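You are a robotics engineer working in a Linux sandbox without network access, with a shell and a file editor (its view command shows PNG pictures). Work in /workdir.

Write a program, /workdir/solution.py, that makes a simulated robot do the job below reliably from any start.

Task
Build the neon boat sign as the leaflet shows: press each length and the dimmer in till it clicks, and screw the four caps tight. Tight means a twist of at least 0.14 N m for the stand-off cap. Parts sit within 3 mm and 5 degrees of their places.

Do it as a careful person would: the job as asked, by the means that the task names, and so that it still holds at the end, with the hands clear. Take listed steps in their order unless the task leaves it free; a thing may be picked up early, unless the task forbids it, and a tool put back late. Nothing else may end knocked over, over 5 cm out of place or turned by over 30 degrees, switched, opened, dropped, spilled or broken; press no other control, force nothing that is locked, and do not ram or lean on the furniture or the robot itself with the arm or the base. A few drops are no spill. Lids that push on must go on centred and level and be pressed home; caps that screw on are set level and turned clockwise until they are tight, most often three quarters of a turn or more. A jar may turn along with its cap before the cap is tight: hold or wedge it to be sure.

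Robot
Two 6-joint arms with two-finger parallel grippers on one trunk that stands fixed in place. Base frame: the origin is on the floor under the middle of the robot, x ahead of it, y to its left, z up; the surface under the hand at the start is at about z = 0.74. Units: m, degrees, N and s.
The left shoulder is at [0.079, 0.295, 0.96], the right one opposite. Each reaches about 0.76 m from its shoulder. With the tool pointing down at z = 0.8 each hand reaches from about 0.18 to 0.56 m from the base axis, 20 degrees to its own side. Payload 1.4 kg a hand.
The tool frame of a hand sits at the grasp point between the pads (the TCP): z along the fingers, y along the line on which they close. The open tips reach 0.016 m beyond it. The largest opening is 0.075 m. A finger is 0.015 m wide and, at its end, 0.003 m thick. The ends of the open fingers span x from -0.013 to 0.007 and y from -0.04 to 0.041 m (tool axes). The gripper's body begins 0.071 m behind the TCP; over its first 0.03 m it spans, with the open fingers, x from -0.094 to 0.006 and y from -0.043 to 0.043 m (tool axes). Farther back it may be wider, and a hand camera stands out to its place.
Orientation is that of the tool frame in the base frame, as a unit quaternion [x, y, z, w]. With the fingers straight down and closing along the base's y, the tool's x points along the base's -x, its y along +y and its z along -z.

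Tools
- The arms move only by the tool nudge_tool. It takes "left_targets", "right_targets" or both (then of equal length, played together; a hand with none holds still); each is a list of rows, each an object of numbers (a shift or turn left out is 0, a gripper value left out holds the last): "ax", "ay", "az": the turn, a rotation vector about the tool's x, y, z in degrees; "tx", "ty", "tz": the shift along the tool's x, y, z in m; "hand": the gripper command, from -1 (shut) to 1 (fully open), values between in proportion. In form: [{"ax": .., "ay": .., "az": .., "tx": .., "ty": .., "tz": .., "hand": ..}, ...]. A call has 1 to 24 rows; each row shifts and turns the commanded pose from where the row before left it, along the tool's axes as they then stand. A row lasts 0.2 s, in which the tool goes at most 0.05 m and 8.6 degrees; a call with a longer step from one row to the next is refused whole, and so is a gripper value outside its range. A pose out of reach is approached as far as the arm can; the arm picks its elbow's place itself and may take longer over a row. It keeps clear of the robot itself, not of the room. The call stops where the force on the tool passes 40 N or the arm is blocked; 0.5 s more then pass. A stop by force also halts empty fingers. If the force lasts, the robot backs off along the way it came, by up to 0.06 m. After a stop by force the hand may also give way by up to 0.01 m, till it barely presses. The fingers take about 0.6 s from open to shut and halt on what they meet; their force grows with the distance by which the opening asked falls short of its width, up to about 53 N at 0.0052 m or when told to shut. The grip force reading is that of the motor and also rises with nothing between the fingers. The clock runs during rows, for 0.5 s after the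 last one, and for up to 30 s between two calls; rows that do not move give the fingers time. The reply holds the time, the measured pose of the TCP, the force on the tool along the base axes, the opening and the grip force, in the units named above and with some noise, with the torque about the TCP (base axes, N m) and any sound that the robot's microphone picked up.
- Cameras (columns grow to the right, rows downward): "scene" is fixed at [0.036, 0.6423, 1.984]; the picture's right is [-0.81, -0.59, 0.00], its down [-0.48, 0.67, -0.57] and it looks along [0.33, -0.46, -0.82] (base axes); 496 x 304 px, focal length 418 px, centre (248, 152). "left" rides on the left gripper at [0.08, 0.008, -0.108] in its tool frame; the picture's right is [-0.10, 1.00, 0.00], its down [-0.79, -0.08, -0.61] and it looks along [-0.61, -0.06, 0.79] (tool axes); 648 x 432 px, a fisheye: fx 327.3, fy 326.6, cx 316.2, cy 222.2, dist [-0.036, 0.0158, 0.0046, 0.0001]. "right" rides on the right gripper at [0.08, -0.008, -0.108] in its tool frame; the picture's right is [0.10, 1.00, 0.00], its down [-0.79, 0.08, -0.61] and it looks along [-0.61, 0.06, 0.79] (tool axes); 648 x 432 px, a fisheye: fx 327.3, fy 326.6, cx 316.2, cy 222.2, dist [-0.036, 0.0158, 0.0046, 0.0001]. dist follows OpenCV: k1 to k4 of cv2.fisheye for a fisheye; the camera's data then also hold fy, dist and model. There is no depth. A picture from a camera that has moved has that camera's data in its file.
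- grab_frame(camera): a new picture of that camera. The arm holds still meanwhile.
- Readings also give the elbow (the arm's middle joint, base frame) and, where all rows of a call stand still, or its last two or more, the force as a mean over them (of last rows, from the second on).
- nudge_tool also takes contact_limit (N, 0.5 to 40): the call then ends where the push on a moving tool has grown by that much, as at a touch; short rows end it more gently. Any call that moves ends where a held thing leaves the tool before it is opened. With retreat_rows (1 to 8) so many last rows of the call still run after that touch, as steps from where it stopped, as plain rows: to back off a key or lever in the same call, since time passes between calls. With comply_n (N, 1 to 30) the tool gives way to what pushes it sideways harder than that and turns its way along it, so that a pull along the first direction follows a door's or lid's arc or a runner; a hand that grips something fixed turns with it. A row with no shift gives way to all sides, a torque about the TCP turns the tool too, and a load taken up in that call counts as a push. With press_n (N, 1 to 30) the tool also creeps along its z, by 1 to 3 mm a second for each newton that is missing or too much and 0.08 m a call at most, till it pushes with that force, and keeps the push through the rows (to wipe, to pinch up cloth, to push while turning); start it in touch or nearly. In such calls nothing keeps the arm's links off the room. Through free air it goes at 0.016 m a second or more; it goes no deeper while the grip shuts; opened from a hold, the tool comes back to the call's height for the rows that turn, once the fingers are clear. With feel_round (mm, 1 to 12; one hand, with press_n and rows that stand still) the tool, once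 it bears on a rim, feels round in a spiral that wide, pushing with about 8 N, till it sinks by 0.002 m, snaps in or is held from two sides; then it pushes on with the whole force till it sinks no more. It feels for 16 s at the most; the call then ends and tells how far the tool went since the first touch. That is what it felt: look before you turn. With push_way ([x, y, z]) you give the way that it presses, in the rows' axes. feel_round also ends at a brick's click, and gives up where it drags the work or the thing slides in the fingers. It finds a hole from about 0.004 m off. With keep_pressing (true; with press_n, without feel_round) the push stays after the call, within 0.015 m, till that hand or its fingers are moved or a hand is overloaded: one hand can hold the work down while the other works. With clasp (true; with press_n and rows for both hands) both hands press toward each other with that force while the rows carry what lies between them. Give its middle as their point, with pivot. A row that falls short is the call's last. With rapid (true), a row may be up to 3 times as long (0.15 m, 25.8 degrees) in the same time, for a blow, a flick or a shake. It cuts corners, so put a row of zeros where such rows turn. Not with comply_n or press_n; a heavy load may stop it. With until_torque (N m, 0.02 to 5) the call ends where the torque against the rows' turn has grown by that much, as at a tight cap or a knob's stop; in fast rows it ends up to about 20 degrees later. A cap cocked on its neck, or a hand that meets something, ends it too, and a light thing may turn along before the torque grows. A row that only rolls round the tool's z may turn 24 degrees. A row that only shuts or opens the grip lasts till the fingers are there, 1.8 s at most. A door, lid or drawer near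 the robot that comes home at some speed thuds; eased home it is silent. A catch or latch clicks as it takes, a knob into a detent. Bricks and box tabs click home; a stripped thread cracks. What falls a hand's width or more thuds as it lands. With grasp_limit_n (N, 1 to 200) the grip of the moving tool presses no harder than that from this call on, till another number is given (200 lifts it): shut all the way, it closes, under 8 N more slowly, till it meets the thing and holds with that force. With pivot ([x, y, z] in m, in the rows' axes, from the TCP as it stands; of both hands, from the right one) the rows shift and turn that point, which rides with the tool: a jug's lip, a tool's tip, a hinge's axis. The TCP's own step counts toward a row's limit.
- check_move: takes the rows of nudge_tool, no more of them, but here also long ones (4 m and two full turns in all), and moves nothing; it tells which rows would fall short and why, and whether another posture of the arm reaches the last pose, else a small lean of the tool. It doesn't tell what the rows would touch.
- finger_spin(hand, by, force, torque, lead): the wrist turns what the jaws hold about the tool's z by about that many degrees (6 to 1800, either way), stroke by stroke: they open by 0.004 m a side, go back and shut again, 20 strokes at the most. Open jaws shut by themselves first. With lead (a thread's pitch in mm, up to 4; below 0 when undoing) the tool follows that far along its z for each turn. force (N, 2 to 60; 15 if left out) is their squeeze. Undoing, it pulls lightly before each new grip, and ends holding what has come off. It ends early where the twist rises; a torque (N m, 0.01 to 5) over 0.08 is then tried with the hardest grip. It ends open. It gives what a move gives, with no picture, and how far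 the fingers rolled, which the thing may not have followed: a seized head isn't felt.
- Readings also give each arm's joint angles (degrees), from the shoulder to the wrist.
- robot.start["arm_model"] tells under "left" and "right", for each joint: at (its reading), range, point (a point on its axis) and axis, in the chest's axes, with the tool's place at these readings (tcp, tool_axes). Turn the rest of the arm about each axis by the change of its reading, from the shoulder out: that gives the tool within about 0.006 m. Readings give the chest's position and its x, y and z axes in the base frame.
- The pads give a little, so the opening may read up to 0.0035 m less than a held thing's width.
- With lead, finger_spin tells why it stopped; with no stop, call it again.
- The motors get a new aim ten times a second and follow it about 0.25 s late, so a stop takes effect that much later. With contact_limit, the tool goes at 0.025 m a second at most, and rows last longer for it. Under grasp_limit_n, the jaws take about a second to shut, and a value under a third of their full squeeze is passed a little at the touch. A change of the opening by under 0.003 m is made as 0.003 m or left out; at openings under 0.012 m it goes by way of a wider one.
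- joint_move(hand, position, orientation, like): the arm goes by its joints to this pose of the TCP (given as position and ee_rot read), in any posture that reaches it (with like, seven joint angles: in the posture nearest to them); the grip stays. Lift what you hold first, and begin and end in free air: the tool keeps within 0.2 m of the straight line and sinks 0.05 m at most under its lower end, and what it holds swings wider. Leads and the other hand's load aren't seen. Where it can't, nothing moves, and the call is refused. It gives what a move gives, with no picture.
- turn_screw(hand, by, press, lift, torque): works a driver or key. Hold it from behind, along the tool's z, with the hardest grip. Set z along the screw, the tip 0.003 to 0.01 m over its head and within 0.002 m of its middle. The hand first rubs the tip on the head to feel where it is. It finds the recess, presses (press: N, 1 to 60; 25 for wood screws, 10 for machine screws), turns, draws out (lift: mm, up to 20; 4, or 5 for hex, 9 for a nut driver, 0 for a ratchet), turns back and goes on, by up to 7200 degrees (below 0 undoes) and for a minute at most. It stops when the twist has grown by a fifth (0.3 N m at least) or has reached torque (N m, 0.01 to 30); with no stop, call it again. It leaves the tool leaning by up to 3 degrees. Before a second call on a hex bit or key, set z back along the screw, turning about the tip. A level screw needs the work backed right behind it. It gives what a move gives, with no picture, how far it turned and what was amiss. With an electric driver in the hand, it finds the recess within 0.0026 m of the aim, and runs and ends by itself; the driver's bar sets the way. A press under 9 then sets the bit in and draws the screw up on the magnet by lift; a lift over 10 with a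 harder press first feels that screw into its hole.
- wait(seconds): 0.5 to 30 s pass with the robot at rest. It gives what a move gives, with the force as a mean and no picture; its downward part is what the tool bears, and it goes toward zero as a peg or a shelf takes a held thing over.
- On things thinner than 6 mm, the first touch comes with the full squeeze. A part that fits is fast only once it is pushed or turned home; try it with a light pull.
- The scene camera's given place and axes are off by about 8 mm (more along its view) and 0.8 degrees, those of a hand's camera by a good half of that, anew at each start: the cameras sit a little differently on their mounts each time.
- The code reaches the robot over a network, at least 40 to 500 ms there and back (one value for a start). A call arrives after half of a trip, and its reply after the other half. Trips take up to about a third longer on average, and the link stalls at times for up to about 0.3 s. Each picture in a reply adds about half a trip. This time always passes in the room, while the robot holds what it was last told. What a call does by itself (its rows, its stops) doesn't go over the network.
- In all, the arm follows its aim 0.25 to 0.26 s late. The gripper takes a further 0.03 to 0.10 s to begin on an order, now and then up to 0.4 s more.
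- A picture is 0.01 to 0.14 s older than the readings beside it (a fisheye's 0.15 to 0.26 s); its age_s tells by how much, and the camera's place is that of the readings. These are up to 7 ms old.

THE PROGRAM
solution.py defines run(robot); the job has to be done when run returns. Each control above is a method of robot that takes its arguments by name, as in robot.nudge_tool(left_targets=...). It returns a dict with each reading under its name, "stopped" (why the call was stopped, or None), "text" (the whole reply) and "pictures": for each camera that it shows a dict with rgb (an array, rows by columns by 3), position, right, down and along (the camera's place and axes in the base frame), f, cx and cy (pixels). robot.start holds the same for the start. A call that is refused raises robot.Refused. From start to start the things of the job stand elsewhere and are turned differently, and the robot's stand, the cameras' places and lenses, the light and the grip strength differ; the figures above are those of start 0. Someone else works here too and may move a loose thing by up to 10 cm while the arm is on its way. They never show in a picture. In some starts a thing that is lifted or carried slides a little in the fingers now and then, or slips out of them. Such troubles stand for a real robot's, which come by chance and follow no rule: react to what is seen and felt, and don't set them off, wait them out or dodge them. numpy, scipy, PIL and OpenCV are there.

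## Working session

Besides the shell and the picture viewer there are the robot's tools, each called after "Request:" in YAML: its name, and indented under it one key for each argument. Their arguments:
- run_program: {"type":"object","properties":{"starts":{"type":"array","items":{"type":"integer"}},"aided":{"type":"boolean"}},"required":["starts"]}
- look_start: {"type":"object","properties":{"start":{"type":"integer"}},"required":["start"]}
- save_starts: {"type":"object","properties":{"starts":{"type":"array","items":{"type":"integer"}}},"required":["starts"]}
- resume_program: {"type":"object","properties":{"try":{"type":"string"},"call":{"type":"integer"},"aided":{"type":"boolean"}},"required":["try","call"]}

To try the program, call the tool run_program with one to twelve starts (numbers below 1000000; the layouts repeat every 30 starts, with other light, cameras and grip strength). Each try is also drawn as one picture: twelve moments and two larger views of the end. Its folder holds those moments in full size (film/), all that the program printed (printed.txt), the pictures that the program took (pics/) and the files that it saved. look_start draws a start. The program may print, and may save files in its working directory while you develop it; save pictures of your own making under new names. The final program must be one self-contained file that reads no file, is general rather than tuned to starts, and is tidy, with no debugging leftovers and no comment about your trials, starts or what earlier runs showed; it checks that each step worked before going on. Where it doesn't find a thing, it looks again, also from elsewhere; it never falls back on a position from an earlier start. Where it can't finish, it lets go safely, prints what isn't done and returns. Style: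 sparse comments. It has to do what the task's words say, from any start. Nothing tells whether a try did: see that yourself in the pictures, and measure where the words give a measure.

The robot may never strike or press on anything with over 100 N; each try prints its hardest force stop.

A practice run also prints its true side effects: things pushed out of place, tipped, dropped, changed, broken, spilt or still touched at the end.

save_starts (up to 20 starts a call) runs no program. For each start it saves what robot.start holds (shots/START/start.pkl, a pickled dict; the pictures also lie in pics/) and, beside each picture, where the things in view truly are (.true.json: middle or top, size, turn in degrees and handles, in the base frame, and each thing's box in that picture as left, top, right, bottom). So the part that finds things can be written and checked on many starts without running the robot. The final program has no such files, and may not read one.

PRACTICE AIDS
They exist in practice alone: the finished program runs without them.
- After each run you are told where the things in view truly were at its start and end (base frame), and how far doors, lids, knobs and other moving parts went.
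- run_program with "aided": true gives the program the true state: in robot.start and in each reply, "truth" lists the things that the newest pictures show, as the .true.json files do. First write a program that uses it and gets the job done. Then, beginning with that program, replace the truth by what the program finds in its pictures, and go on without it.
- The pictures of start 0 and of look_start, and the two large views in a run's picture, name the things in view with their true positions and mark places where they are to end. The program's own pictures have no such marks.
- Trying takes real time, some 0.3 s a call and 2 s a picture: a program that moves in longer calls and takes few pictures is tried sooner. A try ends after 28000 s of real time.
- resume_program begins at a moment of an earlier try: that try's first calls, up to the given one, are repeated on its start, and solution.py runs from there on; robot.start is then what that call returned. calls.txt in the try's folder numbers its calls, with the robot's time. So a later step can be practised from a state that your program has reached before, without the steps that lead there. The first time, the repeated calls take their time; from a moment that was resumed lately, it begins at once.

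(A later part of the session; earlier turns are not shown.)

```bash
cd /workdir; cat src/00*.py src/10_geom.py src/20_shapes.py
```

```text
"""Builds the neon boat sign with two arms, working from the hand cameras."""
import functools

import cv2
import numpy as np
from scipy.spatial.transform import Rotation

TABLE_Z = 0.74
BOARD_Z = 0.7665
UP = np.array([0.0, 0.0, 1.0])
DOWN = np.diag([-1.0, 1.0, -1.0])
SIDE = {'left': 1, 'right': -1}


class Trouble(Exception):
    """A step did not work out; it may be tried again."""


# ---------------------------------------------------------------- geometry

def pose(rot=None, pos=(0.0, 0.0, 0.0)):
    rot, pos = np.eye(3) if rot is None else np.asarray(rot), np.asarray(pos, float)
    out = np.zeros(np.broadcast_shapes(rot.shape[:-2], pos.shape[:-1]) + (4, 4))
    out[..., :3, :3], out[..., :3, 3], out[..., 3, 3] = rot, pos, 1
    return out


def turn(axis, degrees):
    a = np.radians(degrees)
    i, j = (axis + 1) % 3, (axis + 2) % 3
    out = np.zeros(np.shape(a) + (3, 3))
    out[..., axis, axis] = 1
    out[..., i, i] = out[..., j, j] = np.cos(a)
    out[..., j, i], out[..., i, j] = np.sin(a), -np.sin(a)
    return out


def inv(m):
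    rot = np.swapaxes(m[..., :3, :3], -1, -2)
    return pose(rot, -(rot @ m[..., :3, 3:])[..., 0])


def apply(m, points):
    points = np.asarray(points, float)
    if m.ndim == 2:
        return points @ m[:3, :3].T + m[:3, 3]
    return points @ np.swapaxes(m[..., :3, :3], -1, -2) + m[..., None, :3, 3]


def twist(x):
    return pose(Rotation.from_rotvec(x[3:]).as_matrix(), x[:3])


def untwist(m):
    return np.concatenate([m[..., :3, 3], Rotation.from_matrix(m[..., :3, :3]).as_rotvec()], -1)


def shifted(m, offset):
    out = np.array(m)
    out[..., :3, 3] += offset
    return out


def flat_pose(x, y, z, yaw):
    return pose(turn(2, yaw), np.stack(np.broadcast_arrays(x, y, z), -1))


def yaw_of(m):
    return np.degrees(np.arctan2(m[..., 1, 0], m[..., 0, 0]))


def unit(v):
    return v / np.maximum(np.linalg.norm(v, axis=-1, keepdims=True), 1e-12)


def norm(v):
    return np.linalg.norm(v, axis=-1)


def angle_between(a, b):
    return np.degrees(np.arccos(np.clip(np.sum(unit(a) * unit(b), -1), -1, 1)))


def blend(a, b, count):
    """Poses on the straight way from a to b, without a."""
    t = np.arange(1, count + 1)[:, None] / count
    spin = untwist(inv(a) @ b)[3:]
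    return pose(a[:3, :3] @ Rotation.from_rotvec(spin * t).as_matrix(), a[:3, 3] + t * (b[:3, 3] - a[:3, 3]))


def grid(*axes):
    return np.stack(np.meshgrid(*axes, indexing='ij'), -1).reshape(-1, len(axes))


# ---------------------------------------------------------------- kinematics

JOINT_AXES = (2, 1, 1, 1, 2, 0)
LINKS = ((0.02, 0, 0), (0, 0, 0.264), (0.245, 0, 0.06), (0.0741, 0, 0), (0, 0, 0))
FLANGE = pose([[0, 0, 1], [0, 1, 0], [-1, 0, 0]], (0.1663, 0, -0.044))
LINK_MASSES = ((1, 1.47, (0, 0, 0.13)), (2, 0.98, (0.12, 0, 0.055)), (3, 0.47, (0.055, 0, 0.03)),
               (4, 0.4, (0, 0, 0)), (5, 0.75, (0.07, 0, -0.01)))


def arm_root(hand):
    return np.array([0.06, 0.3 * SIDE[hand], 0.96])


def link_frames(hand, q):
    frames = [pose(turn(2, q[..., 0]), arm_root(hand))]
    for j in range(1, 6):
        frames.append(frames[-1] @ pose(turn(JOINT_AXES[j], q[..., j]), LINKS[j - 1]))
    return frames


def forward(hand, q):
    return link_frames(hand, q)[-1] @ FLANGE


def inverse(hand, m):
    """Joint angles for tool poses; NaN where the arm is too short."""
    rot = m[..., :3, :3]
    wrist = m[..., :3, 3] - 0.1663 * rot[..., 2] - 0.044 * rot[..., 0] - arm_root(hand)
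    q1 = np.degrees(np.arctan2(wrist[..., 1], wrist[..., 0]))
    local = turn(2, -q1) @ rot
    q5 = np.degrees(np.arcsin(np.clip(local[..., 1, 2], -1, 1)))
    pitch = np.arctan2(-local[..., 2, 2], local[..., 0, 2])
    rest = turn(2, -q5) @ turn(1, -np.degrees(pitch)) @ local
    q6 = np.degrees(np.arctan2(rest[..., 2, 1], rest[..., 1, 1]))
    out = np.hypot(wrist[..., 0], wrist[..., 1]) - 0.02 - 0.0741 * np.cos(pitch)
    high = wrist[..., 2] + 0.0741 * np.sin(pitch)
    a, b, d = 0.264, np.hypot(0.245, 0.06), np.hypot(out, high)
    with np.errstate(invalid='ignore'):
        q2 = np.degrees(np.arctan2(out, high) - np.arccos((a * a + d * d - b * b) / (2 * a * d)))
        q3 = np.degrees(np.pi / 2 - np.arccos((a * a + b * b - d * d) / (2 * a * b)) + np.arctan2(0.06, 0.245))
    return np.stack([q1, q2, q3, np.degrees(pitch) - q2 - q3, q5, q6], -1)


def jacobian(hand, q, point=None):
    """Rows: shift of the point (m) and turn (rad) for one radian of each joint."""
    frames = link_frames(hand, q)
    point = (frames[-1] @ FLANGE)[..., :3, 3] if point is None else point
    axes = [f[..., :3, a] for f, a in zip(frames, JOINT_AXES)]
    return np.stack([np.concatenate([np.cross(a, point - f[..., :3, 3]), a], -1) for a, f in zip(axes, frames)], -1)


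def weight_torque(hand, q):
    frames = link_frames(hand, q)
    torque, mass, moment = np.zeros(np.shape(q)), 0.0, 0.0
    for j, m, centre in LINK_MASSES[::-1]:
        mass += m
        moment = moment + m * (frames[j][..., :3, :3] @ np.array(centre, float) + frames[j][..., :3, 3])
        lever, axis = moment - mass * frames[j][..., :3, 3], frames[j][..., :3, JOINT_AXES[j]]
        torque[..., j] = 9.81 * (lever[..., 0] * axis[..., 1] - lever[..., 1] * axis[..., 0])
    return torque


def read_joints(hand, reply):
    """Joint readings, sharpened by the finer reading of the tool's position."""
    j, side = reply[hand + '_joint angles'], SIDE[hand]
    q = np.array([-side * j[0], j[1], j[3] - 90, j[4], side * (j[5] - 90), -side * j[6]])
    jac = np.radians(jacobian(hand, q)[:3])
    miss = np.array(reply[hand + '_position']) - forward(hand, q)[:3, 3]
    return q + jac.T @ np.linalg.solve(jac @ jac.T + np.eye(3) * 0.002 ** 2, miss)

# ---------------------------------------------------------------- the kit (mm; board: x right, y up)

MM = 0.001
BOARD_HALF = np.array([0.18, 0.135])
CLIP_HEIGHT = 0.0095
D_SECTION = np.array([(-6, 4.5), (-6, 0), (-2, 0), (2, 0), (6, 0), (6, 4.5)]
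                     + [(6 * np.cos(a), 9 + 6 * np.sin(a)) for a in np.linspace(0, np.pi, 9)]) * MM


def resample(line, step):
    run = np.concatenate([[0], np.cumsum(norm(np.diff(line, axis=0)))])
    at = np.linspace(0, run[-1], max(int(round(run[-1] / step)), 1) + 1)
    return np.stack([np.interp(at, run, column) for column in line.T], 1)


def filleted(corners, radius):
    corners = np.array(corners, float)
    out = [corners[0]]
    for a, b, c in zip(corners, corners[1:], corners[2:]):
        u, v = unit(a - b), unit(c - b)
        half = np.arccos(u @ v) / 2
        centre = b + unit(u + v) * radius / np.sin(half)
        spokes = [b + w * radius / np.tan(half) - centre for w in (u, v)]
        out += list(centre + radius * unit(np.linspace(*spokes, 16)))
    return np.array(out + [corners[-1]])


def tangents(line):
    return unit(np.gradient(line, axis=0))


def sweep(line, section):
    across = np.cross(UP, tangents(line))
    return line[:, None] + across[:, None] * section[:, :1] + UP * section[:, 1:]


class Shape:
    """A solid made of rings, resting on z = 0, with the line along which it can be gripped."""

    def __init__(self, name, colour, rings, line, width, turns=(0,)):
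        self.name, self.colour, self.rings, self.line, self.width, self.turns = name, colour, rings, line, width, turns
        self.points = rings.reshape(-1, 3)
        self.height, self.radius = self.points[:, 2].max(), norm(self.points[:, :2]).max()
        self.upright, self.on_side, self.to_upright = self, None, np.eye(4)
        along, around = np.diff(rings, axis=0), np.roll(rings, -1, 1) - rings
        faces = unit(np.cross(around[:-1] + around[1:], along + np.roll(along, -1, 1)))
        edges = [(rings[:-1] + along / 2, along, faces, np.roll(faces, 1, 1))]
        for end, sign in ((0, -1), (-1, 1)):
            lid = np.broadcast_to(sign * unit(along[end].mean(0)), faces[end].shape)
            edges.append((rings[end] + around[end] / 2, around[end], faces[end], lid))
        self.edges = [np.concatenate([e[i].reshape(-1, 3) for e in edges]) for i in range(4)]
        self.end = np.repeat([0, 1, 2], [e[0].size // 3 for e in edges])

    def outline(self, eye):
        """Points of the silhouette seen from the eye, the outward directions there, and the end that each is on."""
        at, along, first, second = self.edges
        rim = np.sum((eye - at) * first, 1) * np.sum((eye - at) * second, 1) < 0
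        out = unit(np.cross(along[rim], eye - at[rim]))
        return at[rim], out * np.sign(np.sum(out * (first + second)[rim], 1, keepdims=True)), self.end[rim]

    def squashed(self, grasp, scale):
        """The shape as it looks when it gives between the pads."""
        rings = apply(grasp, apply(inv(grasp), self.rings) * (1, scale, 1))
        return Shape(self.name, self.colour, rings, self.line, self.width)


def make_length(name, colour, path, turns=(0,)):
    line = resample(np.c_[path, np.zeros(len(path))] * MM, 0.004)
    shape = Shape(name, colour, sweep(line, D_SECTION), line, 0.012, turns)
    if len(path) == 2:
        lay = pose(turn(0, 90), (0, 0.0075, 0.006))
        shape.on_side = Shape(name, colour, apply(lay, shape.rings), line, 0.015)
        shape.on_side.upright, shape.on_side.to_upright = shape, lay
    return shape


def make_straight(name, colour, length):
    return make_length(name, colour, [(-length / 2, 0), (length / 2, 0)], (0, 180))


def make_dimmer():
    line = np.linspace((-0.025, 0, 0), (0.025, 0, 0), 13)
    section = resample(np.array([(-13, 0), (13, 0), (13, 15), (-13, 15), (-13, 0)]) * MM, 0.0041)[:-1]
    return Shape('dimmer', 'grey', sweep(line, section), line, 0.026, (0, 180))


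def make_cap():
    rim = turn(2, np.arange(0, 360, 15)) @ (0.01, 0, 0)
    return Shape('cap', 'grey', rim + np.linspace(0, 0.012, 4)[:, None, None] * UP, np.zeros((1, 3)), 0.02)


class Place:
    """Where a part belongs on the board, and the clips that take it."""

    def __init__(self, shape, x, y, clips=(), yaw=0):
        self.shape, self.seat = shape, flat_pose(x * MM, y * MM, 0, yaw)
        self.clips, self.state = np.reshape(clips, (-1, 2)) * MM, 'empty'


def make_places():
    """The leaflet's steps, in their order."""
    u, a = np.linspace(-58, 58, 117), np.linspace(0, np.pi, 90)
    wave = make_length('wave', 'blue', np.c_[u, 4.9 * np.sin(u * np.pi / 29)], (0, 180))
    hull = make_length('hull', 'red', filleted([(-82, 15), (-56, -15), (56, -15), (82, 15)], 18))
    jib = make_length('jib', 'green', filleted([(28, 44), (-34, -44), (28, -44)], 9))
    mainsail = make_length('mainsail', 'pink', filleted([(-32, 49), (38, -49), (-32, -49)], 9))
    sun = make_length('sun', 'orange', np.c_[40 * np.cos(a), 40 * np.sin(a) - 20])
    gull = make_length('gull', 'white', filleted([(-24, 7.5), (0, -8), (24, 7.5)], 9))
    cap = make_cap()
    return [Place(wave, -70, -108, [(-29, 0), (29, 0)]), Place(wave, 70, -108, [(-29, 0), (29, 0)]),
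            Place(hull, -60, -59, [(-42, -15), (42, -15)]),
            Place(make_straight('deck line', 'white', 104), -60, -41, [(-34.5, 0), (34.5, 0)]),
            Place(make_straight('mast', 'white', 140), -60, 48, [(-49, 0), (30.5, 0)], 90),
            Place(make_straight('pennant', 'red', 36), -25, 113, [(0, 0)]),
            Place(jib, -114, 32, [(17.5, 28.5), (6, -44)]),
            Place(mainsail, -2, 37, [(-19.5, 31.5), (-7.5, -49)]),
            Place(make_straight('horizon', 'purple', 112), 108, -22, [(-28, 0), (28, 0)]),
            Place(sun, 108, 16, [(-30, 6.7), (30, 6.7)]),
            Place(make_straight('long gleam', 'yellow', 72), 108, -50, [(-24.5, 0), (24.5, 0)]),
            Place(make_straight('short gleam', 'yellow', 40), 108, -78, [(0, 0)]),
            Place(gull, 52, 100.5, [(-14.6, 1), (14.6, 1)]), Place(gull, 112, 74.4, [(-14.6, 1), (14.6, 1)]),
            Place(make_dimmer(), -150, 58, [(0, 0)], 90)] + [Place(cap, x, y) for x, y in grid((160, -160), (-115, 115))]


# ---------------------------------------------------------------- the hand (tool frame)

MOUNT = {'left': pose(Rotation.from_matrix([[-0.0972, -0.7871, -0.6091], [0.9953, -0.0768, -0.0596],
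                                            [0.0002, -0.6121, 0.7908]]).as_matrix(), (0.0798, 0.0079, -0.1073)),
         'right': pose(Rotation.from_matrix([[0.0978, -0.787, -0.6091], [0.9952, 0.0773, 0.06],
                                             [-0.0002, -0.6121, 0.7908]]).as_matrix(), (0.0799, -0.0079, -0.1073))}
FINGER_CORNERS = np.array([
    [(5.94, 0, 16), (6.41, 2.37, 16), (6.41, 7.23, -11.49), (6.51, 23.21, -50), (-4.49, -0.82, 16), (-46.71, 1.56, -31.18)],
    [(5.25, 0, 16), (6.62, 2.87, 16), (6.34, 7.87, -11.12), (6.62, 23.69, -50), (-4.43, -0.13, 16), (-46.81, 2.18, -31.08)]]) * MM
FINGER_RINGS = np.array([[(6.4, 0, z), (6.4, thick, z), (back, thick, z), (back, 0, z)] for z, thick, back in
                         ((16, 2.7, -4.5), (-11.3, 7.6, -29), (-31, 15.6, -47), (-50, 23.5, -52), (-71, 24, -52))]) * MM
WIDE_OPEN = 0.075


def finger(points, side, opening):
    return (points + np.array([0, opening / 2, 0])) * np.array([1, side, 1])cat: 'src/00*.py': No such file or directory
```

```bash
cd /workdir; cat src/40_arm.py
```

```text
# ---------------------------------------------------------------- the arms

# Joint offsets (degrees), then shift and turn of the arm's root and of its flange.
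ERROR_MEAN = np.r_[np.zeros(8), -0.003, 0, -0.014, np.zeros(7)]
ERROR_SPREAD = np.r_[0.4, 0.6, 0.6, 2.5, 2, 0.7, np.array([9, 4, 3]) * MM, np.radians([0.2, 0.5, 0.5]),
                     np.array([8, 5, 7]) * MM, np.radians([0.7, 0.9, 4.5])]
SAG = np.array([0, 0.045, 0.022, 0.254, 0.607, 0])  # degrees per N m
BACKLASH = np.array([0.177, 0.097, 0.035, 0.057, 0.108, 0.066])
STIFFNESS = np.radians([80, 80, 80, 10, 10, 10])  # N m per degree
BIAS = np.array([0, -0.22, 0.05, -0.2, 0.04, 0])  # the middle of a joint's friction, degrees
JITTER = np.array([0.06, 0.14, 0.22, 0.13, 0.08, 0.1])  # how exactly a joint stops after a run
STICK = np.array([0.12, 0.17, 0.5, 0.15, 0.16, 0.1])  # and after a small step
LOW, HIGH = np.array([-100, -70, -68, -84, -78, -113]), np.array([100, 108, 74, 84, 78, 113])
SUBSETS, WRIST = grid(*[(0, 1)] * 6), np.arange(6) > 2
SHAKE = (2.6, 2.45, 2.3, 2.15, 2, 1.85, 1.7, 1.5, 0.7, 0)
FINE = np.r_[0.0005, 0.0005, 0.0012, np.radians([1.3, 1.3, 0.6])]
LOOSE = np.r_[0.001, 0.001, 0.001, np.radians([2.5, 2.5, 2])]


def sag(hand, q):
    torque = weight_torque(hand, q)
    return SAG * torque + np.array([0, 0, 0, 0.16, 0, 0]) * np.tanh(torque / 0.1)


def true_tool(hand, errors, sagged):
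    root = pose(None, arm_root(hand))
    return root @ twist(errors[6:12]) @ inv(root) @ forward(hand, sagged + errors[:6]) @ twist(errors[12:])


class Arm:
    """One arm: knows its true pose from its calibration, and steers its joints through their friction."""

    def __init__(self, robot, hand):
        self.robot, self.hand = robot, hand
        self.errors, self.mount, self.gain = ERROR_MEAN.copy(), MOUNT[hand], np.ones(3)
        self.aim, self.sound = read_joints(hand, robot.start), ''
        self.trails = np.zeros((2, 6, 3)).tolist()
        self.read(robot.start)

    def band(self, q):
        """How far a joint's reading trails its aim."""
        load = abs(weight_torque(self.hand, q))
        return np.array([0.35, 0.06, 1.1, 1.12, 1.03, 0.8]) + load * (0, 0.15, 0, 0, 0, 0)

    def read(self, reply):
        reading = read_joints(self.hand, reply)
        self.q = reading - BACKLASH * np.clip(1.3 * (self.aim - reading) / self.band(reading), -1, 1)
        self.width, self.force = reply[self.hand + '_width'], np.array(reply[self.hand + '_ft_force'])
        self.reply = reply

    def tool_at(self, q):
        return true_tool(self.hand, self.errors, q + sag(self.hand, q))

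    @property
    def tool(self):
        return self.tool_at(self.q)

    def sagged_joints(self, tools):
        root = pose(None, arm_root(self.hand))
        nominal = (root @ inv(twist(self.errors[6:12])) @ inv(root)) @ tools @ inv(twist(self.errors[12:]))
        return inverse(self.hand, nominal) - self.errors[:6]

    def joints(self, tools):
        """Joint angles for true tool poses; NaN for those out of reach."""
        sagged = self.sagged_joints(tools)
        q = sagged - sag(self.hand, sagged - sag(self.hand, sagged))
        q[~np.all((q > LOW) & (q < HIGH), -1)] = np.nan
        return q

    def send(self, aims, opening=None, **options):
        """Plays joint aims as rows. A call that is cut short raises Trouble."""
        rows, last = [], self.aim
        for aim in aims:
            for count in range(1, 200):
                poses = forward(self.hand, np.linspace(last, aim, count + 1))
                steps = untwist(inv(poses[:-1]) @ poses[1:])
                if norm(steps[:, :3]).max() < 0.048 and norm(steps[:, 3:]).max() < np.radians(8.4):
                    break
            rows += [dict(zip(('tx', 'ty', 'tz', 'ax', 'ay', 'az'), map(float, (*s[:3], *np.degrees(s[3:]))))) for s in steps]
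            last = aim
        if opening is not None:
            rows[0]['hand'] = float(np.clip(2 * opening / WIDE_OPEN - 1, -1, 1))
        self.aim = last
        for first in range(0, len(rows), 24):
            reply = self.robot.nudge_tool(**{self.hand + '_targets': rows[first:first + 24]}, **options)
            self.sound += reply['text']
            if reply['stopped']:
                self.aim = read_joints(self.hand, reply)
                self.read(reply)
                raise Trouble('the move was stopped: %s' % reply['stopped'])
        self.read(reply)

    def jump(self, q):
        """Moves by an absolute command, which also makes the aim known again."""
        tool, side = forward(self.hand, q), SIDE[self.hand]
        like = [-side * q[0], q[1], 0, q[2] + 90, q[3], side * q[4] + 90, -side * q[5]]
        reply = self.robot.joint_move(hand=self.hand, position=tool[:3, 3].tolist(), like=[float(a) for a in like],
                                      orientation=Rotation.from_matrix(tool[:3, :3]).as_quat().tolist())
        self.aim = q
        self.read(reply)

    def lead(self, q, way):
        """The aim, less the angle, at which joints that turn this way come to rest."""
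        back, forth = ([np.median(seen[-25:]) for seen in side] for side in self.trails)
        return BIAS + way * (self.band(q) + BACKLASH) + (1 - way) / 2 * back + (1 + way) / 2 * forth

    def learn_friction(self, step):
        trail = self.aim - self.q - BIAS - np.sign(step) * (self.band(self.q) + BACKLASH)
        for j in np.flatnonzero((abs(step) > 1.2) & (abs(trail) < 0.8)):
            self.trails[int(step[j] > 0)][j].append(trail[j])

    def glide(self, path, opening=None, **options):
        """Follows joint poses, each joint led by its friction, and slows down at the end."""
        if np.isnan(path).any():
            raise Trouble('a pose is out of reach')
        aims, last, lead = [], self.q, self.aim - self.q
        for q in path:
            lead = np.where(abs(q - last) > 0.3, self.lead(q, np.sign(q - last)), lead)
            aims.append(q + lead)
            last, step = q, q - last
        longest = max(abs(step).max(), 0.1)
        ending = [aims[-1] - step * rest / longest for rest in (5, 2, 0.6, 0, 0) if rest < longest]
        self.send(aims[:-1] + ending, opening, **options)
        self.learn_friction(step)

    def miss(self, tool, q=None):
        now = self.tool_at(self.q if q is None else q)
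        return np.r_[tool[:3, 3] - now[:3, 3], Rotation.from_matrix(tool[:3, :3] @ now[:3, :3].T).as_rotvec()]

    def step_to(self, tool, scales, free):
        """A joint move to a nearby pose, leaving still those joints whose jitter would do more harm than good."""
        def solve(parts, miss):
            return np.linalg.solve(np.swapaxes(parts, -1, -2) @ parts + np.eye(6) * 0.01, (miss @ parts)[..., None])[..., 0]

        jac, miss = np.radians(jacobian(self.hand, self.q)) / scales[:, None], self.miss(tool) / scales
        steps = solve(jac * SUBSETS[:, None], miss)
        jitter = np.where(abs(steps) > 1.2, JITTER, STICK) * SUBSETS * ~free * norm(jac.T)
        best = (norm(steps @ jac.T - miss) ** 2 + norm(jitter) ** 2).argmin()
        step = steps[best] + solve(jac * SUBSETS[best], self.miss(tool, self.q + steps[best]) / scales)
        return step * SUBSETS[best]

    def ease(self, tool, scales=FINE, opening=None, shake=False):
        """A short, slow move: takes up the slack in the joints that have to turn, then turns them together.

        A fading shake of the wrist frees it from its friction, so that it ends centred or follows a chamfer."""
        step = self.step_to(tool, scales, WRIST * shake)
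        if not np.all((self.q + step > LOW) & (self.q + step < HIGH)):
            raise Trouble('a pose is out of reach')
        way, middle = np.sign(step), self.lead(self.q, 0)
        start = self.q + np.where(way == 0, middle + 0.85 * (self.aim - self.q - middle), self.lead(self.q, way))
        start = np.where((way * (self.aim - start) > 0) & (abs(step) < 0.5), self.aim, start)
        start = np.where(WRIST * shake, self.q + middle, start)
        aims = np.linspace(start, start + step, int(abs(step).max() / 1.2) + 2)
        if shake:
            sizes = np.r_[np.full(len(aims) - 1, SHAKE[0]), SHAKE]
            aims = np.r_[aims, [aims[-1]] * (len(SHAKE) - 1)] + np.outer(sizes * (-1) ** np.arange(len(sizes)), WRIST * self.band(self.q))
        self.send([*aims[int(abs(start - self.aim).max() < 0.6):], aims[-1]], opening)
        self.learn_friction(step * ~(WRIST * shake))

    def settle(self, tool, scales=FINE, within=1.6, tries=4):
        """Creeps up on a nearby pose, till it is missed by no more than so many of the scales."""
        for _ in range(tries):
            if abs(self.miss(tool) / scales).max() < within:
                break
            self.ease(tool, scales)

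    def grip(self, opening, **options):
        self.send([self.aim], opening, **options)

    def look(self):
        shot = self.robot.grab_frame(camera=self.hand)['pictures'][self.hand]
        self.gain = table_gain(shot['rgb'], self.gain)
        picture = Picture(shot, self.gain, self.mount, self.width)
        picture.q, picture.hand = self.q, self.hand
        picture.place(self.tool)
        return picture


class Calibration:
    """Finds the arms' errors and the board's place from pictures of the board."""

    def __init__(self, arms):
        self.arms, self.views, self.board = arms, [], flat_pose(0.45, 0, BOARD_Z, 90)

    def add(self, picture, fit):
        if not self.views:
            self.board = flat_pose(*fit.pose[:2, 3], BOARD_Z, yaw_of(fit.pose))
        floor = np.diag(np.r_[[0.0003] * 3, np.radians([0.07] * 3)] ** 2)
        weight = np.linalg.cholesky(np.linalg.inv(np.linalg.inv(fit.information + np.eye(6) * 10) + floor)).T
        self.views.append([picture.hand, picture.q + sag(picture.hand, picture.q), inv(fit.pose) @ picture.camera, weight])
        self.solve(3 if len(self.views) < 20 else 1)

    def move_board(self, board):
        for view in self.views:
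            view[2] = inv(board) @ self.board @ view[2]
        self.board = board

    def solve(self, rounds):
        groups = {hand: [np.array(c) for c in zip(*(v[1:] for v in self.views if v[0] == hand))] for hand in self.arms}

        def misses(hand, errors, board):
            q, cameras, weights = groups[hand]
            seen = cameras @ inv(self.arms[hand].mount)
            modelled = inv(flat_pose(*board[:2], BOARD_Z, board[2])) @ true_tool(hand, errors, q)
            spin = Rotation.from_matrix(modelled[:, :3, :3] @ np.swapaxes(seen[:, :3, :3], 1, 2)).as_rotvec()
            return (weights @ np.c_[modelled[:, :3, 3] - seen[:, :3, 3], spin][..., None])[..., 0]

        spread = np.r_[ERROR_SPREAD, ERROR_SPREAD, 0.1, 0.1, 20]
        for _ in range(rounds):
            x = np.concatenate([arm.errors for arm in self.arms.values()] + [self.board[:2, 3], [yaw_of(self.board)]])
            normal, gradient = np.eye(39), (x - np.r_[ERROR_MEAN, ERROR_MEAN, x[36:]]) / spread
            for number, hand in enumerate(self.arms):
                if not groups[hand]:
                    continue
                own = np.r_[18 * number:18 * number + 18, 36:39]
                values = np.array([misses(hand, v[:18], v[18:]) for v in x[own] + np.r_[[np.zeros(21)], np.diag(spread[own]) * 1e-4]])
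                trust = np.repeat(1 / (1 + norm(values[0]) ** 2 / 100), 6)
                jac = (values[1:] - values[0]).reshape(21, -1) / 1e-4
                normal[np.ix_(own, own)] += (jac * trust) @ jac.T
                gradient[own] += (jac * trust) @ values[0].ravel()
            x -= np.linalg.solve(normal, gradient) * spread
            for number, arm in enumerate(self.arms.values()):
                arm.errors = x[18 * number:18 * number + 18]
            self.board = flat_pose(*x[36:38], BOARD_Z, x[38])
```

```bash
cd /workdir; cat src/30_vision.py
```

```text
# ---------------------------------------------------------------- pictures

TABLE_RGB = np.array([76.0, 130.0, 102.0])
COLOURS = {  # hue from, to; saturation from, to; least brightness
    'table': (136, 168, 0.27, 0.54, 35), 'red': (-14, 15, 0.48, 1, 65), 'orange': (16, 41, 0.55, 1, 115),
    'yellow': (43, 72, 0.42, 1, 100), 'green': (105, 141, 0.54, 1, 65), 'blue': (196, 225, 0.58, 1, 85),
    'purple': (255, 298, 0.35, 1, 75), 'pink': (310, 348, 0.22, 0.75, 100), 'white': (0, 360, 0, 0.22, 135),
    'grey': (0, 360, 0, 0.2, 72), 'floor': (195, 235, 0.25, 0.7, 45)}


def sample(image, at):
    at = np.asarray(at, np.float32)
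    return cv2.remap(image, at[..., 0], at[..., 1], cv2.INTER_LINEAR)


def disc(radius):
    return cv2.getStructuringElement(cv2.MORPH_ELLIPSE, (2 * radius + 1,) * 2)


def table_gain(rgb, otherwise):
    """Channel gains that give the green table top its usual colour."""
    pixels = rgb[:340:3, ::3].reshape(-1, 3).astype(float)
    r, g, b = pixels.T
    green = (g > 1.35 * r) & (g < 2.2 * r) & (g > 1.1 * b) & (g < 1.55 * b) & (g > 60)
    return TABLE_RGB / np.median(pixels[green], 0) if green.sum() > 600 else otherwise


class Picture:
    def __init__(self, shot, gain, mount, opening):
        self.focal, self.centre = np.array([shot['f'], shot['fy']]), np.array([shot['cx'], shot['cy']])
        self.dist, self.opening, self.masks = shot['dist'], opening, {}
        self.rgb = cv2.GaussianBlur(shot['rgb'].astype(np.float32), (0, 0), 0.7) * gain.astype(np.float32)
        self.hsv = cv2.cvtColor(self.rgb, cv2.COLOR_RGB2HSV)
        self.camera = self.tool = None
        self.set_mount(mount)

    def set_mount(self, mount):
        self.mount = mount
        clear = np.zeros(self.rgb.shape[:2], np.uint8)
        cv2.circle(clear, tuple(int(c) for c in self.centre), int(1.07 * self.focal[0]), 1, -1)
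        slides = grid((0.008, -0.05), np.linspace(-0.062, 0.062, 5), (-0.052, -0.09))
        solids = [slides] + [finger(FINGER_RINGS[i:i + 2].reshape(-1, 3), side, self.opening)
                             for side in (1, -1) for i in range(3)]
        for solid in solids:
            cv2.fillConvexPoly(clear, cv2.convexHull(self.project(apply(inv(mount), solid)).astype(np.int32)), 0)
        self.clear = cv2.erode(clear, disc(4), borderValue=0).astype(np.float32)

    def place(self, tool):
        self.tool, self.camera = tool, tool @ self.mount

    def project(self, points):
        off = np.maximum(norm(points[..., :2]), 1e-9)
        angle = np.minimum(np.arctan2(off, points[..., 2]), 1.5)
        bent = angle * np.polyval([*self.dist[::-1], 1], angle ** 2)
        return points[..., :2] * (bent / off)[..., None] * self.focal + self.centre

    def mask(self, colour):
        if colour not in self.masks:
            low, high, pale, strong, dim = COLOURS[colour]
            hue, saturation, value = np.moveaxis(self.hsv, -1, 0)
            self.masks[colour] = (((hue - low) % 360 <= high - low) & (saturation >= pale)
                                  & (saturation <= strong) & (value >= dim)).astype(np.float32)
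        return self.masks[colour]

    def pixels(self, frame, points):
        return self.project(apply(inv(self.camera) @ frame, points))


def plane_points(half, step, z=0.0):
    x, y = (np.arange(-h, h + step / 2, step) for h in half)
    return np.stack(np.broadcast_arrays(x, y[:, None], z), -1)


# ---------------------------------------------------------------- fitting models to edges

def profiles(picture, to_camera, points, across, reach):
    """Pixel rows across the given points, in half-pixel steps, and a pixel's size at each."""
    at, across = apply(to_camera, points), across @ to_camera[:3, :3].T
    size = norm(at) / picture.focal[0]
    steps = np.arange(-2 * reach, 2 * reach + 1) / 2
    return picture.project(at[:, None] + (across * size[:, None])[:, None] * steps[:, None]), size, steps


def summit(strength, choice, steps):
    rows, best = np.arange(len(choice)), choice.argmax(1).clip(2, len(steps) - 3)
    a, b, c = (strength[rows, best + d] for d in (-2, 0, 2))
    return steps[best] + np.clip(0.5 * (a - c) / np.minimum(a - 2 * b + c, -1e-6), -0.75, 0.75), choice[rows, best]


def measure_edges(picture, to_camera, points, across, reach, inside, clear):
    """Finds, across each point, where a mask ends. Gives offsets (px), pixel sizes, found and visible."""
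    at, size, steps = profiles(picture, to_camera, points, across, reach + 3)
    rgb, member, free = sample(picture.rgb, at), sample(inside, at), sample(clear, at)
    strength, steps = norm(rgb[:, 6:-2] - rgb[:, 2:-6]), steps[4:-4]
    gate = member[:, :-8] * (1 - member[:, 8:]) * free[:, :-8] * free[:, 8:]
    offset, score = summit(strength, np.minimum(strength, 30 + strength / 4) * gate * (1 - 0.3 * (steps / reach) ** 2), steps)
    return offset, size, score > 10, free[:, len(steps) // 2:len(steps) // 2 + 9].min(1) > 0.5


def measure_lines(picture, to_camera, points, across, reach, widths, clear):
    """The same for thin light lines of the given apparent widths."""
    at, size, steps = profiles(picture, to_camera, points, across, reach + 14)
    grey, free = sample(picture.rgb, at).min(-1), sample(clear, at)
    half = np.clip(np.rint(widths / size), 2, 11).astype(int)[:, None]
    rows, columns = np.arange(len(points))[:, None], np.arange(24, len(steps) - 24)
    left, right = grey[rows, columns - 2 * half], grey[rows, columns + 2 * half]
    strength = sum(grey[rows, columns + k * (half // 2)] for k in (-1, 0, 1)) / 3 - (left + right) / 2
    gate = (abs(left - right) < 0.5 * strength) * free[rows, columns - 2 * half] * free[rows, columns + 2 * half]
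    offset, score = summit(strength, np.minimum(strength, 20 + strength / 4) * gate, steps[columns])
    visible = (free[:, len(steps) // 2] > 0.5) & (widths / size > 1.2)
    return offset, size, (score > 11) & visible, visible


class Fit:
    """Refines a pose on measured edges. The guess is trusted as far as the spreads (m, degrees) about the pivot say."""

    def __init__(self, measure, guess, spreads, reaches, pivot=(0, 0, 0), start=None):
        prior = np.diag(1 / np.r_[spreads[:3], np.radians(spreads[3:])] ** 2)
        about = pose(None, pivot)
        self.pose = guess if start is None else start
        for reach in reaches:
            points, across, offset, size, found, visible, trust = (np.concatenate(c) for c in zip(*measure(self.pose, reach)))
            jac = (np.c_[across, np.cross(points - pivot, across)] / size[:, None])[found]
            away, step = untwist(inv(guess @ about) @ self.pose @ about), np.zeros(6)
            for scale in (reach, reach / 2, reach / 4, reach / 4):
                weight = trust[found] / (1 + ((offset[found] - jac @ step) / scale) ** 2) ** 2
                self.information = jac.T @ (jac * weight[:, None])
                step = np.linalg.solve(self.information + prior, jac.T @ (weight * offset[found]) - prior @ away)
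            self.pose = self.pose @ about @ twist(step) @ inv(about)
        miss = np.full(len(offset), 9.0)
        miss[found] = abs(offset[found] - jac @ step)
        self.count, self.visible = int((miss < 1.2).sum()), int((visible | found).sum())
        self.share = self.count / max(self.visible, 1)
        self.misfit = np.mean(np.minimum(miss[visible | found], 2) ** 2) if self.visible else 4.0
        self.covariance = np.linalg.inv(self.information + prior)


def shape_edges(picture, frame, shape, reach, clear=None, trust=1.0):
    to_camera = inv(picture.camera) @ frame
    points, across, _ = shape.outline(inv(to_camera)[:3, 3])
    clear = picture.clear if clear is None else clear
    found = measure_edges(picture, to_camera, points, across, reach, picture.mask(shape.colour), clear)
    return points, across, *found, np.full(len(points), trust)


def fit_shape(pictures, shape, guess, spreads, reaches, start=None):
    return Fit(lambda frame, reach: [shape_edges(p, frame, shape, reach) for p in pictures],
               guess, spreads, reaches, start=start)


def fit_mount(hand, pictures):
    """Finds the camera's true place on the hand from the outline of the fingers."""
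    def outline(picture):
        points, across = [], []
        for corners, side in zip(FINGER_CORNERS, (SIDE[hand], -SIDE[hand])):
            c = finger(corners, side, picture.opening)
            for a, b, count, ends in ((0, 1, 2, 0.3), (1, 2, 7, 0.1), (2, 3, 10, 0.12), (5, 4, 14, 0.08)):
                at = c[a] + np.linspace(ends, 1 - ends, count)[:, None] * (c[b] - c[a])
                points.append(at)
                across.append(side * unit(np.cross(c[b] - c[a], at - eye)))
        return np.concatenate(points), np.concatenate(across)

    def measure(to_camera, reach):
        for p, (points, across) in zip(pictures, outlines):
            found = measure_edges(p, to_camera, points, across, reach, 1 - p.mask('table'), np.ones_like(p.clear))
            yield points, across, *found, np.ones(len(points))

    eye, nominal = MOUNT[hand][:3, 3], inv(MOUNT[hand])
    outlines = [outline(p) for p in pictures]
    sideways = np.arange(-10.5, 11, 1.5)
    shifts, score = grid(sideways, sideways, np.arange(-24, 25, 3)) @ nominal[:3, :3] * MM, 0
    for p, (points, across) in zip(pictures, outlines):
        outer, inner = (sample(p.mask('table'), p.project(apply(nominal, points + side * across + shifts[:, None])))
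                        for side in (MM, -MM))
        score = score + (outer - inner).sum(1)
    fit = Fit(measure, nominal, (0.006,) * 3 + (0.35,) * 3, (6, 4, 3, 3), eye,
              nominal @ pose(None, shifts[score.argmax()]))
    return inv(fit.pose) if fit.count > 30 * len(pictures) else None


# ---------------------------------------------------------------- seeing the board

def printed_lines(places):
    lines = [apply(p.seat, p.shape.line[1:-1]) for p in places if p.state == 'empty' and p.shape.width < 0.013]
    lines = [resample(line, 0.005) for line in lines] or [np.zeros((2, 3))]
    return np.concatenate(lines), np.concatenate([tangents(line) for line in lines])


def board_rim():
    t = np.linspace(-0.95, 0.95, 30)
    sides = [(np.c_[t, t * 0 + s], (0, s, 0)) for s in (1, -1)] + [(np.c_[t * 0 + s, t], (s, 0, 0)) for s in (1, -1)]
    points = np.concatenate([at * (BOARD_HALF - 0.0005) for at, _ in sides])
    return np.c_[points, np.zeros(len(points))], np.repeat([out for _, out in sides], len(t), 0).astype(float)


def covered(picture, solids):
    """The picture's clear pixels, less those behind the given (pose, shape) pairs."""
    clear = picture.clear.astype(np.uint8)
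    for frame, shape in solids:
        rings = picture.pixels(frame, shape.rings).astype(np.int32)
        for pair in zip(rings, rings[1:]):
            cv2.fillConvexPoly(clear, cv2.convexHull(np.concatenate(pair)), 0)
    return cv2.erode(clear, disc(2)).astype(np.float32)


def fit_board(picture, places, guess, spreads, reaches, held=(), start=None):
    lines, along = printed_lines(places)
    rim, outward = board_rim()
    seated = [p for p in places if p.state == 'seated']
    clear = covered(picture, held)
    bare = covered(picture, [*held, *[(guess @ p.seat, p.shape) for p in seated]])

    def measure(frame, reach):
        to_camera = inv(picture.camera) @ frame
        eye = inv(to_camera)[:3, 3]
        across = unit(np.cross(along, lines - eye))
        widths = 0.003 * abs(np.sum(across * np.cross(UP, along), 1))
        yield lines, across, *measure_lines(picture, to_camera, lines, across, reach, widths, bare), np.full(len(lines), 2.0)
        far = np.sum((eye - rim) * outward, 1) < 0
        across = unit(np.cross(np.cross(UP, outward), eye - rim))[far]
        found = measure_edges(picture, to_camera, rim[far], across, reach, 1 - picture.mask('table'), bare)
        yield rim[far], across, *found, np.full(far.sum(), 0.4)
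        for p in seated:
            points, across, *found = shape_edges(picture, frame @ p.seat, p.shape, reach, clear, 0.4)
            yield apply(p.seat, points), across @ p.seat[:3, :3].T, *found

    return Fit(measure, guess, spreads, reaches, apply(inv(guess), picture.tool[:3, 3]), start)


def best_match(image, anchors, patterns, weights):
    """Lays each pattern of weighted points (in cells) at each anchor; gives the best score and anchor of each."""
    flat = np.array([1, image.shape[1]])
    anchors, patterns = np.rint(anchors).astype(int), np.rint(patterns).astype(int)
    scores = np.array([image.take((anchors @ flat)[:, None] + p, mode='clip') @ np.float32(weights) for p in patterns @ flat])
    return scores.max(1), anchors[scores.argmax(1)]


def spun(points, yaws):
    return apply(pose(turn(2, np.asarray(yaws, float))), points)[..., :2]


def align_board(picture, places, guess):
    """Slides, turns and scales the pattern of lines and parts till it lies on the picture."""
    step, half = 0.002, np.array([0.28, 0.24])
    at = picture.pixels(guess, plane_points(half, step))
    light = cv2.morphologyEx(sample(picture.hsv[..., 2], at), cv2.MORPH_TOPHAT, disc(5))
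    image = cv2.GaussianBlur(np.minimum(light, 30) * sample(picture.clear, at), (0, 0), 1.3)
    points = np.concatenate([apply(p.seat, p.shape.line[::2]) for p in places])
    scales, yaws = grid(np.arange(0.88, 1.13, 0.04), np.arange(-6, 7, 2)).T
    scores, cells = best_match(image, half / step + grid(*[np.arange(-24, 25, 2)] * 2),
                               spun(points, yaws) * scales[:, None, None] / step, np.ones(len(points)))
    best, eye = scores.argmax(), apply(inv(guess), picture.camera[:3, 3])
    return guess @ pose(turn(2, yaws[best]), eye + (np.r_[cells[best] * step - half, 0] - eye) / scales[best])


def find_board_near(picture, places, guesses):
    fits = [fit_board(picture, places, align_board(picture, places, g), (0.03,) * 3 + (5,) * 3, (10, 8, 6, 4, 3, 3))
            for g in guesses]
    best = max(fits, key=lambda f: f.count)
    return best if best.count > 90 and best.share > 0.6 else None


def search_board(picture, places):
    """Looks for the board anywhere on the table; gives its fit or None."""
    step, half, middle = 0.012, np.array([0.48, 0.66]), flat_pose(0.45, 0, BOARD_Z, 0)
    at = picture.pixels(middle, plane_points(half, step))
    dark = ((picture.hsv[..., 2] < 85) & (picture.mask('table') + picture.mask('floor') == 0)).astype(np.float32)
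    image = sample(cv2.blur((dark - picture.mask('table')) * picture.clear, (7, 7)), at)
    points, yaws = plane_points((0.21, 0.165), 0.03).reshape(-1, 3), np.arange(0, 180, 5)
    outside = (abs(points[:, :2]) - BOARD_HALF).max(1)
    scores, cells = best_match(image, grid(np.arange(20, 61), np.arange(20, 91)), spun(points, yaws) / step,
                               -np.sign(outside.round(3)))
    crosswise = abs((yaws - yaws[scores.argmax()]) % 180 - 90) < 45
    for best in (scores.argmax(), np.where(crosswise, scores, -np.inf).argmax()):
        fit = find_board_near(picture, places, [middle @ flat_pose(*cells[best] * step - half, 0, yaws[best] + about)
                                                for about in (0, 180)])
        if fit:
            return fit
    return None


# ---------------------------------------------------------------- seeing the parts

TABLE = flat_pose(0.5, 0, TABLE_Z, 0)
TABLE_HALF, CELL = (0.42, 0.84), 0.003
RESTING = (0.02, 0.02, 0.003, 0.3, 0.3, 20)


class Thing:
    """A loose part, and from how far away it was seen."""

    def __init__(self, shape, frame, distance):
        self.shape, self.pose, self.distance = shape, frame, distance


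@functools.cache
def pattern(shape):
    """Points on a part (weight 1) and around it (negative), from the middle of its line, for a number of yaws."""
    points = plane_points((shape.radius + 0.012,) * 2, 0.002).reshape(-1, 3)
    away = norm(points[:, None] - shape.line).min(1) - shape.width / 2
    if shape.width > 0.025:
        away = np.maximum(away, abs(points[:, 0]) - shape.line[-1, 0])
    inside, around = points[away < -0.001][::5], points[abs(away - 0.009) < 0.002][::5]
    anchor = shape.line[len(shape.line) // 2]
    yaws = np.arange(0, 1 if len(shape.line) == 1 else 360 // len(shape.turns), 7.5)
    return (yaws, spun(anchor[None], yaws)[:, 0], spun(np.r_[inside, around] - anchor, yaws) / CELL,
            np.r_[np.ones(len(inside)), np.full(len(around), -0.5)])


def fit_resting(pictures, shape, guess, reaches=(8, 5, 3, 3)):
    """Fits a part on the table; a straight length may stand on its foot or lie on either side."""
    guess, shape = flat_pose(*guess[:2, 3], TABLE_Z, yaw_of(guess)), shape.upright
    ways = [(shape, guess)]
    if shape.on_side:
        ways += [(shape.on_side, guess @ pose(turn(2, half))) for half in (0, 180)]
    fits = [(s, fit_shape(pictures, s, g, RESTING, reaches)) for s, g in ways]
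    return min(fits, key=lambda f: f[1].misfit)


def top_view(picture, height):
    """Where the cells of the table top lie in the picture, and which of them it shows well."""
    points = apply(shifted(TABLE, height * UP), plane_points(TABLE_HALF, CELL))
    at = picture.pixels(np.eye(4), points)
    rays = picture.camera[:3, 3] - points
    distance = norm(rays)
    return at, sample(picture.clear, at) * (distance < 0.6) * (rays[..., 2] > 0.4 * distance)


def find_parts(picture, shapes, skip):
    """The parts that the picture shows whole, outside the cells to be skipped."""
    at, clear = top_view(picture, 0.008)
    table, things = sample(picture.mask('table'), at) * clear, []
    for colour in sorted({s.colour for s in shapes} - {'white'}):
        kinds = [s for s in shapes if s.colour == colour or (s.colour, colour) == ('white', 'grey')]
        member = sample(picture.mask(colour), at) * clear * ~skip
        image = np.float32(member - table)
        blobs = cv2.morphologyEx(np.uint8(member > 0.5), cv2.MORPH_OPEN, np.ones((2, 2), np.uint8))
        count, labels, boxes, _ = cv2.connectedComponentsWithStats(blobs)
        for label in range(1, count):
            x, y, w, h, area = boxes[label]
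            if area > 1500 or table[max(y - 3, 0):y + h + 3, max(x - 3, 0):x + w + 3].sum() < 2 * (w + h):
                continue
            blob = cv2.dilate(np.uint8(labels[y:y + h, x:x + w] == label), disc(1))
            cells = np.argwhere(blob)[:, ::-1] + (x, y)
            for _ in range(3):
                thing = (image[cells[:, 1], cells[:, 0]] > 0.5).sum() > 20 and match_blob(picture, kinds, image, cells)
                if not thing:
                    break
                things.append(thing)
                line = apply(inv(TABLE) @ thing.pose, thing.shape.line)[:, :2]
                cells = cells[norm(cells[:, None] * CELL - TABLE_HALF - line).min(1) > thing.shape.width / 2 + 0.012]
    return things


def match_blob(picture, kinds, image, cells):
    """Explains a blob, or a piece of it, by the kind of part that fits best."""
    matches = []
    for shape in kinds:
        yaws, anchors, points, weights = pattern(shape)
        scores, at = best_match(image, cells[::1 + len(cells) // 150], points, weights)
        best = scores.argmax()
        if scores[best] > 0.55 * abs(weights).sum():
            matches.append((scores[best], shape, TABLE @ flat_pose(*at[best] * CELL - TABLE_HALF - anchors[best], 0, yaws[best])))
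    for _, shape, guess in sorted(matches, key=lambda m: -m[0])[:2]:
        shape, fit = fit_resting([picture], shape, guess)
        if is_whole(picture, shape, fit.pose) and abs(fit.pose[2, 3] - TABLE_Z) < 0.009:
            return Thing(shape, fit.pose, norm(fit.pose[:3, 3] - picture.camera[:3, 3]))
    return None


def is_whole(picture, shape, frame):
    """Whether the part's outline shows all round, at both its ends too."""
    _, _, offset, _, found, _, _ = shape_edges(picture, frame, shape, 3)
    good, end = found & (abs(offset) < 1.5), shape.outline(apply(inv(frame), picture.camera[:3, 3]))[2]
    return good.mean() > 0.7 and all(good[end == e].sum() >= 0.55 * (end == e).sum() for e in (1, 2))
```

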